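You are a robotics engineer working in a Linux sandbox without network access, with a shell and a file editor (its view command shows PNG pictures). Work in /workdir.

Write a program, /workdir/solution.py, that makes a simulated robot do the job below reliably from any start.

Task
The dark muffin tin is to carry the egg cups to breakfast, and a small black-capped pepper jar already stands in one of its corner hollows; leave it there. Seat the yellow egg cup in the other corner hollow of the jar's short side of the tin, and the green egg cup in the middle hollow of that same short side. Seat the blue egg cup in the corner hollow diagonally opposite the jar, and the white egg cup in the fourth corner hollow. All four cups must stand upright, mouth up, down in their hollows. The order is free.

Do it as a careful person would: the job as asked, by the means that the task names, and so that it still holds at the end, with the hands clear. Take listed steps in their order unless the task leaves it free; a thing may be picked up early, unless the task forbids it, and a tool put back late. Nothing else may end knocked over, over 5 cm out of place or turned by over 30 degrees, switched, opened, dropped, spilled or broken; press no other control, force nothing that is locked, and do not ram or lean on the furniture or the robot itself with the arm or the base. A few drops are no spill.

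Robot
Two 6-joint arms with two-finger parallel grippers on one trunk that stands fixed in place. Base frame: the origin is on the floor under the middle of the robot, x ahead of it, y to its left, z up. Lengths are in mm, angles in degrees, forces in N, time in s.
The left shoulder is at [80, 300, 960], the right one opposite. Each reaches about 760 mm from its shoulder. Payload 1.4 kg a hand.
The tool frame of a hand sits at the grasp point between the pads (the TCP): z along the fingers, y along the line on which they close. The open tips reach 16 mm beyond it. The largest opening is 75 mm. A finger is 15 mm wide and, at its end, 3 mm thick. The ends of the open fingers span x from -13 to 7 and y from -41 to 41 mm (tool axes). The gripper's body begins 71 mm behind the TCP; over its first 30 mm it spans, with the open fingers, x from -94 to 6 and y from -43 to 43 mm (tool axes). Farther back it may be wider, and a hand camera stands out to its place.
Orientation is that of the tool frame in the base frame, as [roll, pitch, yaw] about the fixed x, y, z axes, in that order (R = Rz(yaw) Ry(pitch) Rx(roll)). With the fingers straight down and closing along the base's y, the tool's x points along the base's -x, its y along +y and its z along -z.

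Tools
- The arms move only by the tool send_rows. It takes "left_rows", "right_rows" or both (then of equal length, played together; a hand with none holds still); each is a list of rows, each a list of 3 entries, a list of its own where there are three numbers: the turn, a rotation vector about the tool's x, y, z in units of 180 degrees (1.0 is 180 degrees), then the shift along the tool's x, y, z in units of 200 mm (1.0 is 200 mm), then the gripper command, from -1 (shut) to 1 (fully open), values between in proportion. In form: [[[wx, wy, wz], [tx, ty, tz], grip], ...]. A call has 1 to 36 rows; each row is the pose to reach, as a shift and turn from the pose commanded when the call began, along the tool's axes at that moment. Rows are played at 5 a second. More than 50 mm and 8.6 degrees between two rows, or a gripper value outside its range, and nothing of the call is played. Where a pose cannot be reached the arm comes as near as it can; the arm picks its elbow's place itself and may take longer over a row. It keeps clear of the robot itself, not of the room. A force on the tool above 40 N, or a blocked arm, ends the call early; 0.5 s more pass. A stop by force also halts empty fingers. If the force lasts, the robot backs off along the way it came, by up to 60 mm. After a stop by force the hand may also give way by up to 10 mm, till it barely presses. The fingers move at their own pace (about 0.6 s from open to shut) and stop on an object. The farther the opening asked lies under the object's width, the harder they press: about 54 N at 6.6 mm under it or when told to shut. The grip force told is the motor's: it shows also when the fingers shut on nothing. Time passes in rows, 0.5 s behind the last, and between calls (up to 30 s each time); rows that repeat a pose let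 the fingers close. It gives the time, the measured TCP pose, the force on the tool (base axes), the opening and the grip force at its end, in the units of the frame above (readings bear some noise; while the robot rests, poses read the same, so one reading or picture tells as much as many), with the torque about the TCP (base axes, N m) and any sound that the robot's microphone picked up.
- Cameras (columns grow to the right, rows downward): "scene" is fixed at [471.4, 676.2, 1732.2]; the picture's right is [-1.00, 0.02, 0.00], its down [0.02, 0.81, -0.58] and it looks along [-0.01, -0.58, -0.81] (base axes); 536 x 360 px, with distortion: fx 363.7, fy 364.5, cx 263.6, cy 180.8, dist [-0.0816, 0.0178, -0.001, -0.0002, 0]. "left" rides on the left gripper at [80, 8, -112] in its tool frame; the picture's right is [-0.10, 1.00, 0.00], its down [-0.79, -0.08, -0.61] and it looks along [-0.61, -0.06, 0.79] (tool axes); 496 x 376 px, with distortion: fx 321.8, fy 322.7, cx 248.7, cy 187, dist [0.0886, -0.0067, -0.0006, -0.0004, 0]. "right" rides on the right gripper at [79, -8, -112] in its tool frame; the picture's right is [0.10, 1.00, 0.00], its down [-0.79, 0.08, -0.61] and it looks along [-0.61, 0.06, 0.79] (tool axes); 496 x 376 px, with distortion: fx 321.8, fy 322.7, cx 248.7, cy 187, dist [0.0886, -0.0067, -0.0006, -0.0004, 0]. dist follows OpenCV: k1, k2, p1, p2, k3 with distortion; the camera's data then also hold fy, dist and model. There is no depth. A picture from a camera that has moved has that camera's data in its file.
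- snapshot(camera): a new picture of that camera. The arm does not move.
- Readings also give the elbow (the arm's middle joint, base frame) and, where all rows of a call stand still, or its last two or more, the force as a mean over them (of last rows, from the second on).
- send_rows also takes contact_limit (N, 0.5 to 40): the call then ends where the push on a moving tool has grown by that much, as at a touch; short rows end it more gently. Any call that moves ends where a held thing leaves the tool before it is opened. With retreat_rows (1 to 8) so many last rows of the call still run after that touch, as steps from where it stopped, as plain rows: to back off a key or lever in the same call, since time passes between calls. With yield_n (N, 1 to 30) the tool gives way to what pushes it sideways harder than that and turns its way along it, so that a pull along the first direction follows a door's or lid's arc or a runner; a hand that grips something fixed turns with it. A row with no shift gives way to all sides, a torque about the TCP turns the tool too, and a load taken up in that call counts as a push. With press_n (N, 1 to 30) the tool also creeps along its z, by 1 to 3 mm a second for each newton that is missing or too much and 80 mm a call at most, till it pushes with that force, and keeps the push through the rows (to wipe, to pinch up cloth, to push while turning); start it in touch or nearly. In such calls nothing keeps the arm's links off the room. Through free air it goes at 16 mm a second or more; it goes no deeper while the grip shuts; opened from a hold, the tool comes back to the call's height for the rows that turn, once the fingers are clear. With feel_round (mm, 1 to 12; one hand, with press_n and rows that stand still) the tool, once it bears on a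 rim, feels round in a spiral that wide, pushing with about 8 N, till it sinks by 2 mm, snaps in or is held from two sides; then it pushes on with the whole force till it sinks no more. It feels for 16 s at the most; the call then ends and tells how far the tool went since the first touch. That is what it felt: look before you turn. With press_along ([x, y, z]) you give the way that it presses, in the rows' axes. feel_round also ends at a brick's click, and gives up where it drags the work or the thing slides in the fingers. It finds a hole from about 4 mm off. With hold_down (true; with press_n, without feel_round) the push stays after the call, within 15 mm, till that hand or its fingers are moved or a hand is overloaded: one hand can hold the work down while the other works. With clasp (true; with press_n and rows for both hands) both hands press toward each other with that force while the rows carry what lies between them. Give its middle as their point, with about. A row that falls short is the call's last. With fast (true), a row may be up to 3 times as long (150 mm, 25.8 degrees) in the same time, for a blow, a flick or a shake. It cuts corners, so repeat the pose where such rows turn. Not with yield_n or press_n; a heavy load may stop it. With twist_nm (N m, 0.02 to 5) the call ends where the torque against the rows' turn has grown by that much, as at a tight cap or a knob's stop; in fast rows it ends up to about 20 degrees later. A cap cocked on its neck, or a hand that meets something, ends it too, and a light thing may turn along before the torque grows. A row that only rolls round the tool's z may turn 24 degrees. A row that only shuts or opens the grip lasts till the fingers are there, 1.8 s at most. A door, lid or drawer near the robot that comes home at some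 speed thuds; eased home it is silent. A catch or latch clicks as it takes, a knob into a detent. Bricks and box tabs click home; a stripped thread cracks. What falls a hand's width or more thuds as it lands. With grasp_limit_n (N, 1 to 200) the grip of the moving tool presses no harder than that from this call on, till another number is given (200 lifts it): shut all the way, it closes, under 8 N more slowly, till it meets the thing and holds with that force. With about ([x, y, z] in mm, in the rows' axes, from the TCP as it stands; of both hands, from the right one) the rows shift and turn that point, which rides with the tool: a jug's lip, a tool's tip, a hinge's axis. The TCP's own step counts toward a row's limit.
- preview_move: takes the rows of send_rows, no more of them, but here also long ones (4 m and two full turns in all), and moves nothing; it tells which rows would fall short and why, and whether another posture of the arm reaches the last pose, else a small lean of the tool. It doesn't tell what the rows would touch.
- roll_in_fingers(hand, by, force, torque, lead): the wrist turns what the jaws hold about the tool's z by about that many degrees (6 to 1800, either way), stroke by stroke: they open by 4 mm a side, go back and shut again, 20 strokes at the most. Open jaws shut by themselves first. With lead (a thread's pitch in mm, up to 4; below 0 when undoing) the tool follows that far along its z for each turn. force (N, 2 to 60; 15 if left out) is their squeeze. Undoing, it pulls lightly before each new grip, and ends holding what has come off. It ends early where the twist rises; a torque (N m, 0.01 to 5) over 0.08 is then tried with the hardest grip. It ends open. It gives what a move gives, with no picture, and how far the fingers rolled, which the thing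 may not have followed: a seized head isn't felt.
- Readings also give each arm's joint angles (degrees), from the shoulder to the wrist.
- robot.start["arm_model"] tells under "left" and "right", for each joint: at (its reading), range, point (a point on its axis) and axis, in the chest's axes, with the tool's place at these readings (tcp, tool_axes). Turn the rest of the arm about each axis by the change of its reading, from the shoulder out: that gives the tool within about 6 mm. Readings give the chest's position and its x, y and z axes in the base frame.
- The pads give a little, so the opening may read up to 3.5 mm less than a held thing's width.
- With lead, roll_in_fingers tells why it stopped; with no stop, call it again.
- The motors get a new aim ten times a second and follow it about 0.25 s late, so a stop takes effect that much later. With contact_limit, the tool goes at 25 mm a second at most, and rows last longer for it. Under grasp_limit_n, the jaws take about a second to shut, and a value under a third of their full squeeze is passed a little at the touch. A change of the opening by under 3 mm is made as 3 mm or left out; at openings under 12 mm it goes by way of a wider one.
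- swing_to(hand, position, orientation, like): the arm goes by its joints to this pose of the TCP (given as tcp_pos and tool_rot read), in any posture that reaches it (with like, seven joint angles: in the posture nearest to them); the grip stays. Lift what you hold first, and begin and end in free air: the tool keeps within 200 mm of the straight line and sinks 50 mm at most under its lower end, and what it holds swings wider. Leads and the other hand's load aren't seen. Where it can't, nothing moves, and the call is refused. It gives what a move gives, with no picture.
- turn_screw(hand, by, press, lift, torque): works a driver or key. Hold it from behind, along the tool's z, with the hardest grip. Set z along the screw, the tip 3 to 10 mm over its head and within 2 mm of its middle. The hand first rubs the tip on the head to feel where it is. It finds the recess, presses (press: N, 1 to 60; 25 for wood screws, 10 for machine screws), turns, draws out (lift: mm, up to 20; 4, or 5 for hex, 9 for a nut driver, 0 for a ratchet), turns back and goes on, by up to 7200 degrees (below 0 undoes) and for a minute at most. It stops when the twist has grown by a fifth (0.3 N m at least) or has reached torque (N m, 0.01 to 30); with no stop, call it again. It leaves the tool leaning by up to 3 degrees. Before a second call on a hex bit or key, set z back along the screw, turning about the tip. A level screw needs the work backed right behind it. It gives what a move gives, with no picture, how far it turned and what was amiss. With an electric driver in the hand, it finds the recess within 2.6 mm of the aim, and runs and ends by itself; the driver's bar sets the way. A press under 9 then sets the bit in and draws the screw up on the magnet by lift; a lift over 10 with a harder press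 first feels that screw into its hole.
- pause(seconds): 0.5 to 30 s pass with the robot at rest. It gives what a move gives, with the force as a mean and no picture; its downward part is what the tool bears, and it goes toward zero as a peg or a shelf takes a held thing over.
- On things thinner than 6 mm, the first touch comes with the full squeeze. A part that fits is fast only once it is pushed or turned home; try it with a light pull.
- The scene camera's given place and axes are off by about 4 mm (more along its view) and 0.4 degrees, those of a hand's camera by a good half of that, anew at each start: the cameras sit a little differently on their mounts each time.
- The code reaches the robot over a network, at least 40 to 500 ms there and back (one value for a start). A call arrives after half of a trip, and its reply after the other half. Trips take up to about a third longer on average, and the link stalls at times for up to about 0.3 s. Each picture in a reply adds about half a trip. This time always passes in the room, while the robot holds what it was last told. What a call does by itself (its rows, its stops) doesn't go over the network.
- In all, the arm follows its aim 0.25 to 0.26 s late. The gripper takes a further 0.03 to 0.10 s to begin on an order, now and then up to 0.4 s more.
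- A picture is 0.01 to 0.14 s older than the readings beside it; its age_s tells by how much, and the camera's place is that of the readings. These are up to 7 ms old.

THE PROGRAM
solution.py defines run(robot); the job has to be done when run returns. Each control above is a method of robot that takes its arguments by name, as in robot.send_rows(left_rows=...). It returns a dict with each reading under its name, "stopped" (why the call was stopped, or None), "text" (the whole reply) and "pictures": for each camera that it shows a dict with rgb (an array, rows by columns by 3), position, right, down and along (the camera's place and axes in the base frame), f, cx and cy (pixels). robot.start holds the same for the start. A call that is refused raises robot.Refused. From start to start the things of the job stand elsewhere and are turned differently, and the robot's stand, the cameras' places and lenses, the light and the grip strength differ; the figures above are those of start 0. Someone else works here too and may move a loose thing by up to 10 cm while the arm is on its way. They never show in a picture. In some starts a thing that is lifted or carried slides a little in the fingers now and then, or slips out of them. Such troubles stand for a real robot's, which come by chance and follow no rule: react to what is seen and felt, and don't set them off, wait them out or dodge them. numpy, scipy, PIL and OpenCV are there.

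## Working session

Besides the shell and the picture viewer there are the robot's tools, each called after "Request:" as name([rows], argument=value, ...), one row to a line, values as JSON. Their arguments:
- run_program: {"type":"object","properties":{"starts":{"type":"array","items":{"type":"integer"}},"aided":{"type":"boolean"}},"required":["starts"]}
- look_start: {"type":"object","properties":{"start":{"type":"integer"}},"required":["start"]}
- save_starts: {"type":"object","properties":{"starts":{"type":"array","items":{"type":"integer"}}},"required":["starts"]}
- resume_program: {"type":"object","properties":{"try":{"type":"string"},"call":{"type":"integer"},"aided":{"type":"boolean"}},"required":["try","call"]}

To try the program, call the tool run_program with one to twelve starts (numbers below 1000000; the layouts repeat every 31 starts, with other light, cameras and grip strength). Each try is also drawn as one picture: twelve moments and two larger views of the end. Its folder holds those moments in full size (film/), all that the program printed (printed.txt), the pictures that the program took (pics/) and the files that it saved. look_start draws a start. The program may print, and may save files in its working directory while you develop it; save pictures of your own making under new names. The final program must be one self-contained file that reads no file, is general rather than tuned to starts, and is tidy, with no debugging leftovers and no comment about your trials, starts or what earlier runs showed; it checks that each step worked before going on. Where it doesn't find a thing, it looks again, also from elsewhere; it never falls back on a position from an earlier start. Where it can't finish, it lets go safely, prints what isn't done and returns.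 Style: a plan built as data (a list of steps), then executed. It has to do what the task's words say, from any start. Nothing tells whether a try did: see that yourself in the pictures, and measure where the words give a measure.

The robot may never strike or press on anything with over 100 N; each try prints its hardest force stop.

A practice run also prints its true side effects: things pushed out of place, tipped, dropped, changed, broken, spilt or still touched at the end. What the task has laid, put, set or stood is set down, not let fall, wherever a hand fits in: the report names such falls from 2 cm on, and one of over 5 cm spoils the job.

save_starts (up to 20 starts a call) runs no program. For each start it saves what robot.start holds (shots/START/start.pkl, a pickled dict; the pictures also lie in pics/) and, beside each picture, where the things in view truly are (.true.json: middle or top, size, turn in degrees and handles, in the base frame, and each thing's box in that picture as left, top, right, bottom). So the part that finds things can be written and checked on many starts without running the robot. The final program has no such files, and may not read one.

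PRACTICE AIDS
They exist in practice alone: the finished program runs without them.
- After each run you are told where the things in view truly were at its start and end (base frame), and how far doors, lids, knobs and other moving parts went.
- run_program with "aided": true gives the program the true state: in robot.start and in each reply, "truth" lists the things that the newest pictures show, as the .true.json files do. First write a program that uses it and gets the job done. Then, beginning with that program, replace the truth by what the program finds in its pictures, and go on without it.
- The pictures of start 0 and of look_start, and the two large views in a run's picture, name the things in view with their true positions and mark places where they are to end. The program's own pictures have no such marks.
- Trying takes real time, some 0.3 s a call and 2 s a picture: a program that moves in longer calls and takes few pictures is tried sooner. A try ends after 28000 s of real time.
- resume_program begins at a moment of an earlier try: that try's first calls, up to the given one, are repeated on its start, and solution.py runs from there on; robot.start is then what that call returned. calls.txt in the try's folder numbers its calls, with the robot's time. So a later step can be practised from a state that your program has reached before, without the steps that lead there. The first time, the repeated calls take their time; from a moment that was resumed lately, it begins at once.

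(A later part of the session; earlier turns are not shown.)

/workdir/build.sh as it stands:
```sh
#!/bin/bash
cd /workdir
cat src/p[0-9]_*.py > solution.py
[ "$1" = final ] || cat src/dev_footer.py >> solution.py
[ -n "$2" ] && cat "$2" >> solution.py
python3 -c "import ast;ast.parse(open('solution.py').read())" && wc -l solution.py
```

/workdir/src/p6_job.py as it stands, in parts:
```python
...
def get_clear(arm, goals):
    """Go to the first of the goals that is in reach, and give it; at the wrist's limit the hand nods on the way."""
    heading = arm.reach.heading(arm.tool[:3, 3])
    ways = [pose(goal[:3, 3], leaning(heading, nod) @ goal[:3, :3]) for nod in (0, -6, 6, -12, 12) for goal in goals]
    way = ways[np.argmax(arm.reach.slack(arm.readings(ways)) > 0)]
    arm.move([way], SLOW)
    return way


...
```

```bash
cd /workdir && sed -i 's/for nod in (0, -6, 6, -12, 12) for goal/for nod in (0, -6, -12) for goal/' src/p6_job.py && ./build.sh final && awk 'length>120{print FILENAME": "FNR": "length}' solution.py; python -m pyflakes solution.py 2>&1 | head; tail -12 solution.py; cat src/p1_see.py
```

```text
1636 solution.py
python3.13: No module named pyflakes
    return False


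def run(robot):
    room = Room(robot)
    for step in build_plan():
        if not carry_out(room, step):
            carry_out(room, Step("get clear", recover, tries=1))
            if step.needed_by_all:
                break
    undone = [colour for colour in SEATS if colour not in room.seated]
    print("Not done, these cups are not seated: " + ", ".join(undone) if undone else "All four cups are seated.")


# ---------------------------------------------------------------- pictures

def blur(image, sigma):
    return cv2.GaussianBlur(image.astype(np.float32), (0, 0), sigma)


def sample(image, uv):
    return map_coordinates(image, [uv[..., 1], uv[..., 0]], order=1, mode="nearest")


def fill_hull(mask, uv, value=1):
    hull = cv2.convexHull(np.round(np.clip(uv, -2000, 2000) * 16).astype(np.int32))
    cv2.fillConvexPoly(mask, hull, value, cv2.LINE_8, 4)


def camera_pose(picture):
    axes = np.array([picture["right"], picture["down"], picture["along"]]).T
    return pose(picture["position"], Rotation.from_matrix(axes).as_matrix())


class View:
    """A picture with its lens, its camera's pose and the pixels that the hand leaves free."""

    FINGER = np.array([[9, -2, 19], [-10, -2, 16], [9, 6, 19], [10, 9, -12], [10, 24, -50],
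                       [10, 24, -70], [10, -2, -70], [-50, -2, -50]], float)
    HAND_EDGE = np.array([[6, -70, -57], [6, 70, -57], [6, -70, -115], [6, 70, -115]], float)

    def __init__(self, picture):
        self.rgb = self._balanced(np.asarray(picture["rgb"], np.float32))
        self.shape = self.rgb.shape[:2]
        self.focal = np.array([picture["f"], picture.get("fy", picture["f"])])
        self.centre = np.array([picture["cx"], picture["cy"]])
        self.dist = np.array(picture.get("dist", np.zeros(5)), float)
        self.pose = camera_pose(picture)
        self.free = np.ones(self.shape, np.uint8)
        self.covered = np.zeros(self.shape, np.uint8)
        self.tool, self.opening = None, FULL_OPENING
        self.grey = self.rgb.mean(2)

    @staticmethod
    def _balanced(rgb):
        smooth = blur(rgb, 2.0).reshape(-1, 3)
        top = smooth.max(1)
        dull = smooth[(top - smooth.min(1) < 0.3 * top) & (top > 30) & (top < 235)]
        if len(dull) < 500:
            return rgb
        return rgb / np.median(dull / dull.mean(1, keepdims=True), 0)

    def seen_from(self, camera):
        other = copy.copy(self)
        other.pose = camera
        return other

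    def mask_hand(self, mount, opening):
        """Mark the pixels of the fingers and the gripper's body; mount is the camera in the tool."""
        local = self.seen_from(mount)
        for side in (-1, 1):
            fill_hull(self.free, local.project((self.FINGER + [0, opening / 2, 0]) * [1, side, 1]), 0)
        fill_hull(self.free, local.project(self.HAND_EDGE), 0)
        self.opening = opening

    def behind(self, solids):
        """The same view, with what lies behind these convex point sets counted as unseen."""
        other = copy.copy(self)
        other.covered = np.zeros(self.shape, np.uint8)
        for points in solids:
            if self.local(points)[:, 2].min() > 20:
                fill_hull(other.covered, self.project(points))
        other.covered = cv2.dilate(other.covered, np.ones((5, 5), np.uint8))
        return other

    def local(self, points):
        return (points - self.pose[:3, 3]) @ self.pose[:3, :3]

    def steepness(self, points):
        """The sine of the angle at which the camera looks down at the points."""
        return unit(self.pose[:3, 3] - points)[..., 2]

    def project(self, points):
        local = self.local(points)
        xy = np.clip(local[..., :2] / np.maximum(local[..., 2:], 1.0), -1.5, 1.5)
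        x, y = xy[..., 0], xy[..., 1]
        k1, k2, p1, p2, k3 = self.dist
        r2 = x * x + y * y
        gain = 1 + r2 * (k1 + r2 * (k2 + r2 * k3))
        bent = np.stack([x * gain + 2 * p1 * x * y + p2 * (r2 + 2 * x * x),
                         y * gain + 2 * p2 * x * y + p1 * (r2 + 2 * y * y)], -1)
        return bent * self.focal + self.centre

    def on_level(self, uv, z):
        """Where the pixels' rays meet the level z (far away if they do not)."""
        lens = np.array([[self.focal[0], 0, self.centre[0]], [0, self.focal[1], self.centre[1]], [0, 0, 1]])
        uv = np.asarray(uv, float)
        flat = cv2.undistortPoints(uv.reshape(-1, 1, 2), lens, self.dist).reshape(uv.shape)
        rays = np.concatenate([flat, np.ones_like(flat[..., :1])], -1) @ self.pose[:3, :3].T
        return self.pose[:3, 3] + rays * ((z - self.pose[2, 3]) / np.minimum(rays[..., 2:], -1e-3))

    def shows(self, points):
        """Which points are in the picture and not behind the hand."""
        uv = self.project(points)
        limit = np.array(self.shape[::-1]) - 4
        inside = (self.local(points)[..., 2] > 30) & np.all((uv > 3) & (uv < limit), -1)
        column, row = np.moveaxis(np.clip(uv, 0, limit).astype(int), -1, 0)
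        clear = self.free[row, column] > 0
        if self.tool is not None:
            in_tool = apply(inv(self.tool), points)
            clear |= (np.abs(in_tool[..., 1]) < self.opening / 2 - 1) & (in_tool[..., 2] > -40)
        return inside & clear & (self.covered[row, column] == 0)

    def usual_grey(self, tin):
        """The middling brightness of the tin and the counter round it."""
        u, v = np.meshgrid(np.arange(-320, 321, 10), np.arange(-150, 151, 10))
        near = apply(tin, np.stack([u, v, 0 * u], -1))
        smooth, shown = blur(self.grey, 2.5), self.shows(near)
        return np.median(sample(smooth, self.project(near[shown])) if shown.sum() > 60 else smooth[self.free > 0])


class Edges:
    """The slopes of a picture in which the thing sought is brighter inside than outside."""

    def __init__(self, layer, clear_step):
        self.down, self.across = np.gradient(blur(layer, 0.8) / clear_step)

    def strength(self, uv, normals):
        return -(sample(self.across, uv) * normals[..., 0] + sample(self.down, uv) * normals[..., 1])


class Contours(Edges):
    """Edges that may be brighter on either side, but have to run the way that is expected."""

    def strength(self, uv, normals):
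        along, askew = super().strength(uv, normals), super().strength(uv, normals[..., ::-1] * [1, -1])
        return np.maximum(along, -0.7 * along) - np.abs(askew)

    def steadiness(self, uv, normals):
        """The share of an outline along which an edge keeps its sense for a while, as speckles do not."""
        along = super().strength(uv + np.array([-1.5, 0, 1.5])[:, None, None] * normals, normals)
        askew = np.abs(super().strength(uv, normals[:, ::-1] * [1, -1]))
        return ramp(np.abs(uniform_filter1d(along, 11)).max(0) - uniform_filter1d(askew, 11), 0.05, 0.45).mean()


@dataclass
class Fit:
    values: np.ndarray
    covariance: np.ndarray
    support: float
    count: int
    surprise: float


def fit_outline(edges, outline, project, start, mean, covariance, reaches, noise):
    """Pull a model's outline onto the picture's edges, against a Gaussian prior.

    outline(values) gives model points and their outward normals in the picture;
    project(values, points) gives their pixels.  Gives None where too little is in view.
    """
    values, stiffness = np.array(start, float), inv(covariance)
    for reach in reaches:
        points, normals = outline(values)
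        if len(points) < 12:
            return None
        uv = project(values, points)
        offsets = np.arange(-reach, reach + 0.1, 0.25 if reach < 4 else 0.5)
        strength = edges.strength(uv[:, None] + offsets[:, None] * normals[:, None], normals[:, None])
        merit = (np.minimum(strength, 1.5) + 0.1 * strength) * np.exp(-0.5 * (offsets / reach) ** 2)
        best = merit.argmax(1)
        weight = ramp(strength[np.arange(len(best)), best], 0.2, 1.0)
        slopes = np.stack([((project(values + 0.05 * step, points) - uv) * normals).sum(1) / 0.05
                           for step in np.eye(len(values))], 1)
        change, scale = np.zeros(len(values)), max(reach / 3, 0.7)
        for width in (3 * scale, 2 * scale, scale, scale, scale):
            miss = offsets[best] - slopes @ change
            weighted = slopes.T * (weight / (1 + (miss / width) ** 2) / max(noise, scale) ** 2)
            information = weighted @ slopes + stiffness
            change = np.linalg.solve(information, weighted @ offsets[best] + stiffness @ (mean - values))
        values = values + change
    on_edge = (np.abs(offsets[best] - slopes @ change) < 1.0) & (weight > 0.3)
    surprise = float((values - mean) @ stiffness @ (values - mean))
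    return Fit(values, inv(information), float(on_edge.mean()), len(points), surprise)


# ---------------------------------------------------------------- the fingers

FINGER_OUTLINE = np.array([[-28.7, 0.0, -16.0], [-9.2, 0.0, 11.1], [0.5, 0.0, 15.0], [4.5, 1.8, 14.0],
                           [7.0, 6.9, -13.3], [7.0, 13.9, -30.0]])


def finger_outline(corners, opening):
    """Points on the outlines of both fingers in the tool frame, with the way along them."""
    points, ways = [], []
    for side, (first, last) in itertools.product((-1, 1), zip(corners, corners[1:])):
        count = max(2, int(norm(last - first) / 1.5))
        along = first + (np.arange(count)[:, None] + 0.5) / count * (last - first)
        points.append((along + [0, opening / 2, 0]) * [1, side, 1])
        ways.append(np.tile((last - first) * [side, 1, side], (count, 1)))
    return np.vstack(points), np.vstack(ways)


def fit_mount(view, mount, corners=FINGER_OUTLINE):
    """How far the hand's camera sits off its given place in the tool, from the fingers' outline."""
    points, ways = finger_outline(corners, view.opening)
    edges = Edges(-np.log(view.grey + 10), 0.06)

    def project(shift, at):
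        return view.seen_from(shifted(mount, shift)).project(at)

    tangents = unit(project(np.zeros(3), points + 0.01 * ways) - project(np.zeros(3), points))
    normals = tangents[:, ::-1] * [1, -1]
    grid = np.array(list(itertools.product(np.arange(-6, 6.1, 1.0), np.arange(-6, 6.1, 1.0), (-4, 0, 4))))
    shifts = grid @ mount[:3, :3].T
    uv = project(np.zeros(3), points - shifts[:, None])
    start = shifts[np.clip(edges.strength(uv, normals), -0.5, 1.0).sum(1).argmax()]
    return fit_outline(edges, lambda _: (points, normals), project, start, np.zeros(3),
                       np.eye(3) * 2.0 ** 2, (4, 3, 2, 2), 1.5)


# ---------------------------------------------------------------- the tin and the jar

RIMS = (HOLLOWS[:, None] + ring(HOLLOW_RADIUS, count=60)).reshape(-1, 3)
RIMS_OUTWARD = np.tile(ring(1.0, count=60), (len(HOLLOWS), 1))
TIN_FLATS = np.array([[u, v, 0.0] for u in (-160, -80, 0, 80, 160) for v in (-118, -41.5, 41.5, 118)])
CELL = 2.5


def tin_layers(view, level):
    """For each point of a level grid: how much it looks like a hollow's middle, and like smooth metal."""
    shown, uv = view.shows(level), view.project(level)
    log_grey = np.log(view.grey + 10)
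    slope_x, slope_y = np.gradient(blur(sample(log_grey, uv), 1.0))
    size = np.hypot(slope_x, slope_y) + 0.02
    ring_x, ring_y = (np.indices((35, 35)) - 17) * CELL
    radius = np.maximum(np.hypot(ring_x, ring_y), 1.0)
    band = np.exp(-0.5 * ((radius - HOLLOW_RADIUS) / CELL) ** 2)
    rings = sum(cv2.filter2D(slope / size * shown, -1, band * part / radius / band.sum())
                for slope, part in ((slope_x, ring_x), (slope_y, ring_y)))
    roughness = sample(np.sqrt(blur((log_grey - blur(log_grey, 1.5)) ** 2, 2.0)), uv)
    smooth = ramp(roughness, 2.5 * np.percentile(roughness[shown], 25), 0.0)
    return rings, 0.15 * smooth * shown


def search_tin(view, last=None):
    """The tin's x, y and yaw that best explain a view from above: anywhere, or near the last ones."""
    low, high = WORK_AREA[0] - 100, WORK_AREA[1] + 100
    x, y = np.meshgrid(np.arange(low[0], high[0], CELL), np.arange(low[1], high[1], CELL), indexing="ij")
    layers = tin_layers(view, np.stack([x, y, np.full_like(x, TIN_TOP)], -1))
    too_far = np.zeros(x.shape, bool) if last is None else np.hypot(x - last[0], y - last[1]) > 130
    best = (-np.inf, None)
    for yaw in np.arange(0, 180, 2.0) if last is None else last[2] + np.arange(-40, 41, 2.0):
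        score = np.where(too_far, -np.inf, 0).astype(np.float32)
        for layer, points in zip(layers, (HOLLOWS, TIN_FLATS)):
            for step in np.round((points @ turn((0, 0, yaw)).T)[:, :2] / CELL).astype(int):
                score += np.roll(layer, -step, (0, 1))
        at = np.unravel_index(score.argmax(), score.shape)
        if score[at] > best[0]:
            best = (score[at], np.array([x[at], y[at], yaw]))
    return best[1]


def rim_outline(view, tin):
    """The rim points that a view shows, in the tin's frame, and their normals in the picture."""
    points = apply(tin, RIMS)
    outward = RIMS_OUTWARD @ tin[:3, :3].T
    uv = view.project(points)
    tangents = unit(view.project(points + 0.1 * np.cross([0, 0, 1], outward)) - uv)
    normals = tangents[:, ::-1] * [1, -1]
    normals *= np.sign(((view.project(points + outward) - uv) * normals).sum(1))[:, None]
    shown = view.shows(points) & (view.steepness(points) > 0.12)
    return RIMS[shown], normals[shown]


def jar_evidence(view, tin):
    """For each corner, how much it looks like holding the jar: a black cap over a pale label."""
    flats = apply(tin, TIN_FLATS)
    shown = view.shows(flats)
    if shown.sum() < 4:
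        return np.zeros(len(CORNERS))
    metal = np.median(sample(blur(view.grey, 1.0), view.project(flats[shown])))
    evidence = []
    for corner in apply(tin, CORNERS):
        axis = np.array([corner[0], corner[1], 0.0])
        cap = axis + np.vstack([ring(r, JAR_TOP - drop, 12) for r in (5, 13) for drop in (1, 6, 11)])
        wall = np.vstack([ring(JAR_RADIUS - 1, TIN_TOP + rise, 36) for rise in (2, 6, 10, 14)])
        wall = axis + wall[wall[:, :2] @ unit(view.pose[:2, 3] - corner[:2]) > 4]
        if min(view.shows(cap).mean(), view.shows(wall).mean()) < 0.6:
            evidence.append(0.0)
            continue
        cap_grey = sample(view.grey, view.project(cap[view.shows(cap)])) / metal
        wall_grey = sample(view.grey, view.project(wall[view.shows(wall)])) / metal
        black = ramp(np.percentile(cap_grey, 75), 1.0, 0.7)
        pale = ramp(np.percentile(wall_grey, 88), 1.3, 2.0)
        evidence.append(black * pale + 0.5 * (black + pale) - 0.7)
    return np.array(evidence)


# ---------------------------------------------------------------- the cups

def behind_tin(view, tin, points):
    """Which points the tin hides from the camera."""
    eye, local = apply(inv(tin), view.pose[:3, 3]), apply(inv(tin), points)
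    share = np.clip(eye[2] / np.maximum(eye[2] - local[..., 2:], 1e-3), 0, 1)
    crossing, place = (eye + (local - eye) * share)[..., :2], local[..., :2]
    hollow = HOLLOWS[norm(place[..., None, :] - HOLLOWS[:, :2], axis=-1).argmin(-1), :2]
    open_top = np.maximum(norm(crossing - hollow, axis=-1), norm(place - hollow, axis=-1)) < HOLLOW_RADIUS - 2
    within = np.all(np.abs(crossing) < TIN_HALF + 3, -1) | np.all(np.abs(place) < TIN_HALF - 10, -1)
    return (local[..., 2] < 0) & within & ~open_top


def silhouette(view, cup):
    """Points on a cup's silhouette, in its own frame, and their normals in the picture."""
    hulls = []
    for part in (BOWL, FOOT):
        uv = view.project(apply(cup, part)).astype(np.float32)
        order = cv2.convexHull(uv, returnPoints=False).ravel()
        hulls.append((part[order], uv[order]))
    spacing = max(sum(cv2.arcLength(uv, True) for _, uv in hulls) / 140, 0.1)
    points, normals = [], []
    for (corners, uv), (_, other) in zip(hulls, hulls[::-1]):
        sides = np.roll(uv, -1, 0) - uv
        ends = np.cumsum(norm(sides, axis=1) + 1e-6)
        marks = np.arange(spacing / 2, ends[-1], spacing)
        side = np.searchsorted(ends, marks)
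        share = (1 - (ends[side] - marks) / (norm(sides[side], axis=1) + 1e-6))[:, None]
        at = uv[side] + share * sides[side]
        outward = unit(sides[side][:, ::-1] * [1, -1])
        outward *= np.sign(((at - uv.mean(0)) * outward).sum(1))[:, None]
        bare = np.array([cv2.pointPolygonTest(other, tuple(p), True) < -1 for p in at.tolist()], bool)
        points.append((corners[side] + share * (np.roll(corners, -1, 0) - corners)[side])[bare])
        normals.append(outward[bare])
    return np.vstack(points), np.vstack(normals)


@dataclass
class Sighting:
    """A cup's pose (origin at its middle, z toward its mouth) and how well the picture bears it out."""
    pose: np.ndarray
    score: float
    in_view: float


class CupFinder:
    """Finds a cup in one view as a patch of its colour; others are point sets that may hide it."""

    CORE = np.vstack([ring(0.75 * r, z, 10) for z, r in ((20, 22.0), (10, 17.5), (0, 13.0), (-20, 20.0))])
    CHANNELS = {"yellow": (-0.6, 1.6, -1), "green": (-1, 1, 0), "blue": (-1, 0, 1), "white": (0, 0.3, 0.7)}

    def __init__(self, view, tin, colour, others):
        self.view, self.tin, self.others = view, tin, others
        self.likeness = self._likeness(colour).astype(np.float32)
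        self.edges = self._edges(view.rgb @ np.array(self.CHANNELS[colour], np.float32))

    def _likeness(self, colour):
        """How much each pixel looks like the cup, from 0 to 1."""
        hue, saturation, value = np.moveaxis(cv2.cvtColor(blur(self.view.rgb, 0.7), cv2.COLOR_RGB2HSV), 2, 0)
        if colour == "white":
            usual = self.view.usual_grey(self.tin)
            return ramp(value, 1.1 * usual, min(2.0 * usual, 120 + 0.6 * usual)) * ramp(saturation, 0.4, 0.25)
        middle, spread = HUES[colour]
        vivid = ramp(saturation, 0.45, 0.65) if colour == "yellow" else ramp(saturation, 0.18, 0.38)
        return ramp(np.abs(hue - middle), spread, 0.6 * spread) * vivid * ramp(value, 10, 25)

    def _edges(self, layer):
        sure = layer[self.likeness > 0.7]
        return Edges(layer, 0.07 * max(np.median(sure) if len(sure) else 0.0, 20.0))

    def _outline(self, cup):
        return silhouette(self.view, cup)

    def _evidence(self, uv, normals, size):
        """For outline points that are roughly in place, how much the picture looks like a cup's edge there."""
        return sample(self.likeness, uv - 0.13 * size * normals) - sample(self.likeness, uv + 0.15 * size * normals)

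    def _score(self, uv, normals, size, support):
        step = normals * max(1.5, 0.08 * size)
        inside, outside = (sample(self.likeness, at).mean() for at in (uv - step, uv + 1.5 * step))
        return 0.5 * (inside - outside) + 0.5 * support * ramp(inside, 0.1, 0.4)

    def blobs(self, count):
        """The pixels where the colour makes a patch of a cup's size, the clearest first."""
        view = self.view
        rows, columns = np.indices(view.shape)
        places = view.on_level(np.stack([columns, rows], -1), COUNTER + CUP_HALF)
        size = FOOT_RADIUS * view.focal[0] / np.maximum(view.local(places)[..., 2], 50.0)
        usable = np.all((places[..., :2] > WORK_AREA[0]) & (places[..., :2] < WORK_AREA[1]), -1)
        free = view.free.astype(np.float32)
        score = np.zeros(view.shape, np.float32)
        for radius in 3.0 * 1.25 ** np.arange(15):
            band = usable & (np.abs(np.log(size / radius)) <= np.log(1.25) / 2)
            if not band.any():
                continue
            span = np.arange(-int(2.2 * radius), int(2.2 * radius) + 1)
            distance = np.hypot(*np.meshgrid(span, span)) / radius
            means = []
            for kernel in (distance < 0.95, (distance > 1.5) & (distance < 2.2)):
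                kernel = (kernel / kernel.sum()).astype(np.float32)
                total, cover = (cv2.filter2D(image, -1, kernel, borderType=cv2.BORDER_CONSTANT)
                                for image in (self.likeness * free, free))
                means.append(total / np.maximum(cover, 0.6))
            score[band] = (means[0] - 1.5 * means[1])[band]
        peaks = np.argwhere((score == maximum_filter(score, 9)) & (score > 0.1))
        found = []
        for row, column in sorted(peaks, key=lambda at: -score[tuple(at)]):
            if len(found) < count and all(norm(places[row, column] - places[r, c]) > 35 for c, r in found):
                found.append((column, row))
        return found

    def fit(self, guess, place_spread, lean_spread):
        """Fit the cup's outline round a guessed pose; the spreads say how far to trust the guess."""
        depth = self.view.local(guess[:3, 3])[2]
        if depth < 60:
            return None
        view = self.view.behind(solid for solid in self.others if self.view.local(solid)[:, 2].mean() < depth - 25)
        size, spread = CUP_RADIUS * view.focal[0] / depth, np.r_[place_spread, lean_spread, lean_spread]

        def shows(points):
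            return view.shows(points) & ~behind_tin(view, self.tin, points)

        def placed(values):
            return shifted(guess @ pose(axes=turn((values[3], values[4], 0))), values[:3])

        def outline(values):
            points, normals = self._outline(placed(values))
            shown = shows(apply(placed(values), points))
            return points[shown], normals[shown]

        def project(values, points):
            return view.project(apply(placed(values), points))

        start = np.r_[self._best_shift(guess, spread[:3], shows, size), 0, 0]
        reaches = [max(2.0, share * size) for share in (0.2, 0.15, 0.12, 0.1, 0.07, 0.04, 0.04)]
        fit = fit_outline(self.edges, outline, project, start, np.zeros(5), np.diag(spread ** 2), reaches, 1.5)
        if fit is None:
            return None
        cup, (points, normals) = placed(fit.values), outline(fit.values)
        if len(points) < 12:
            return None
        score = self._score(project(fit.values, points), normals, size, fit.support)
        return Sighting(cup, float(score), len(points) / len(self._outline(cup)[0]))

    def refit(self, guess):
        """Fit a cup that rests about as guessed; one that stands is taken to stand straight."""
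        place, lean = ((8, 8, 3), 0.5) if lean_of(guess) < 5 else ((8, 8, 5), 12.0)
        seen = self.fit(guess, place, lean)
        return seen and self.fit(seen.pose, np.divide(place, 2), lean / 2)

    def _best_shift(self, guess, spread, shows, size):
        """The shift of the guess, across the line of sight, that the picture bears out best."""
        view = self.view
        points, normals = (part[::2] for part in self._outline(guess))
        sight = unit(guess[:3, 3] - view.pose[:3, 3])
        across = unit(np.cross(sight, view.pose[:3, 1]))
        plane = np.stack([across, np.cross(sight, across)])
        seen = plane @ np.diag(spread ** 2) @ plane.T
        steps = np.array(list(itertools.product(np.linspace(-2.5, 2.5, 21), repeat=2)))
        shifts = steps @ np.linalg.cholesky(seen).T @ inv(seen) @ plane @ np.diag(spread ** 2)
        edge, core = (apply(guess, part) + shifts[:, None] for part in (points, self.CORE))
        on_edge = np.where(shows(edge), self._evidence(view.project(edge), normals, size), 0.3)
        filled = np.where(shows(core), sample(self.likeness, view.project(core)), 0.4)
        return shifts[(on_edge.mean(1) + 0.4 * filled.mean(1) - 0.01 * (steps ** 2).sum(1)).argmax()]


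class WhiteCupFinder(CupFinder):
    """From near by, a shaded white cup is no brighter than the wall or the counter: it is known by its contours."""

    RIM = ring(CUP_RADIUS - 0.5, CUP_HALF, 40)

    def _likeness(self, colour):
        return cv2.morphologyEx(super()._likeness(colour), cv2.MORPH_OPEN, np.ones((5, 5)))

    def _edges(self, layer):
        return Contours(layer, 0.035 * self.view.usual_grey(self.tin))

    def _outline(self, cup):
        """The silhouette, and the near side of the rim if the mouth is in view."""
        eye = apply(inv(cup), self.view.pose[:3, 3])
        rim = self.RIM[(unit(self.RIM[:, :2]) @ unit(eye[:2]) > 0.3) & (eye[2] > CUP_HALF + 4)]
        uv, ahead = (self.view.project(apply(cup, at)) for at in (rim, rim + 0.01 * np.cross([0, 0, 1], rim)))
        points, normals = silhouette(self.view, cup)
        return np.vstack([points, rim]), np.vstack([normals, unit(ahead - uv)[:, ::-1] * [1, -1]])

    def _evidence(self, uv, normals, size):
        return np.clip(np.max([self.edges.strength(uv + step * normals, normals) for step in (-2, 0, 2)], 0), 0, 1)

    def _score(self, uv, normals, size, support):
        pale = ramp(sample(self.likeness, uv - 0.12 * size * normals).mean(), 0.02, 0.2)
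        return 0.9 * (support + self.edges.steadiness(uv, normals)) * (0.8 + 0.2 * pale) - 0.82
```

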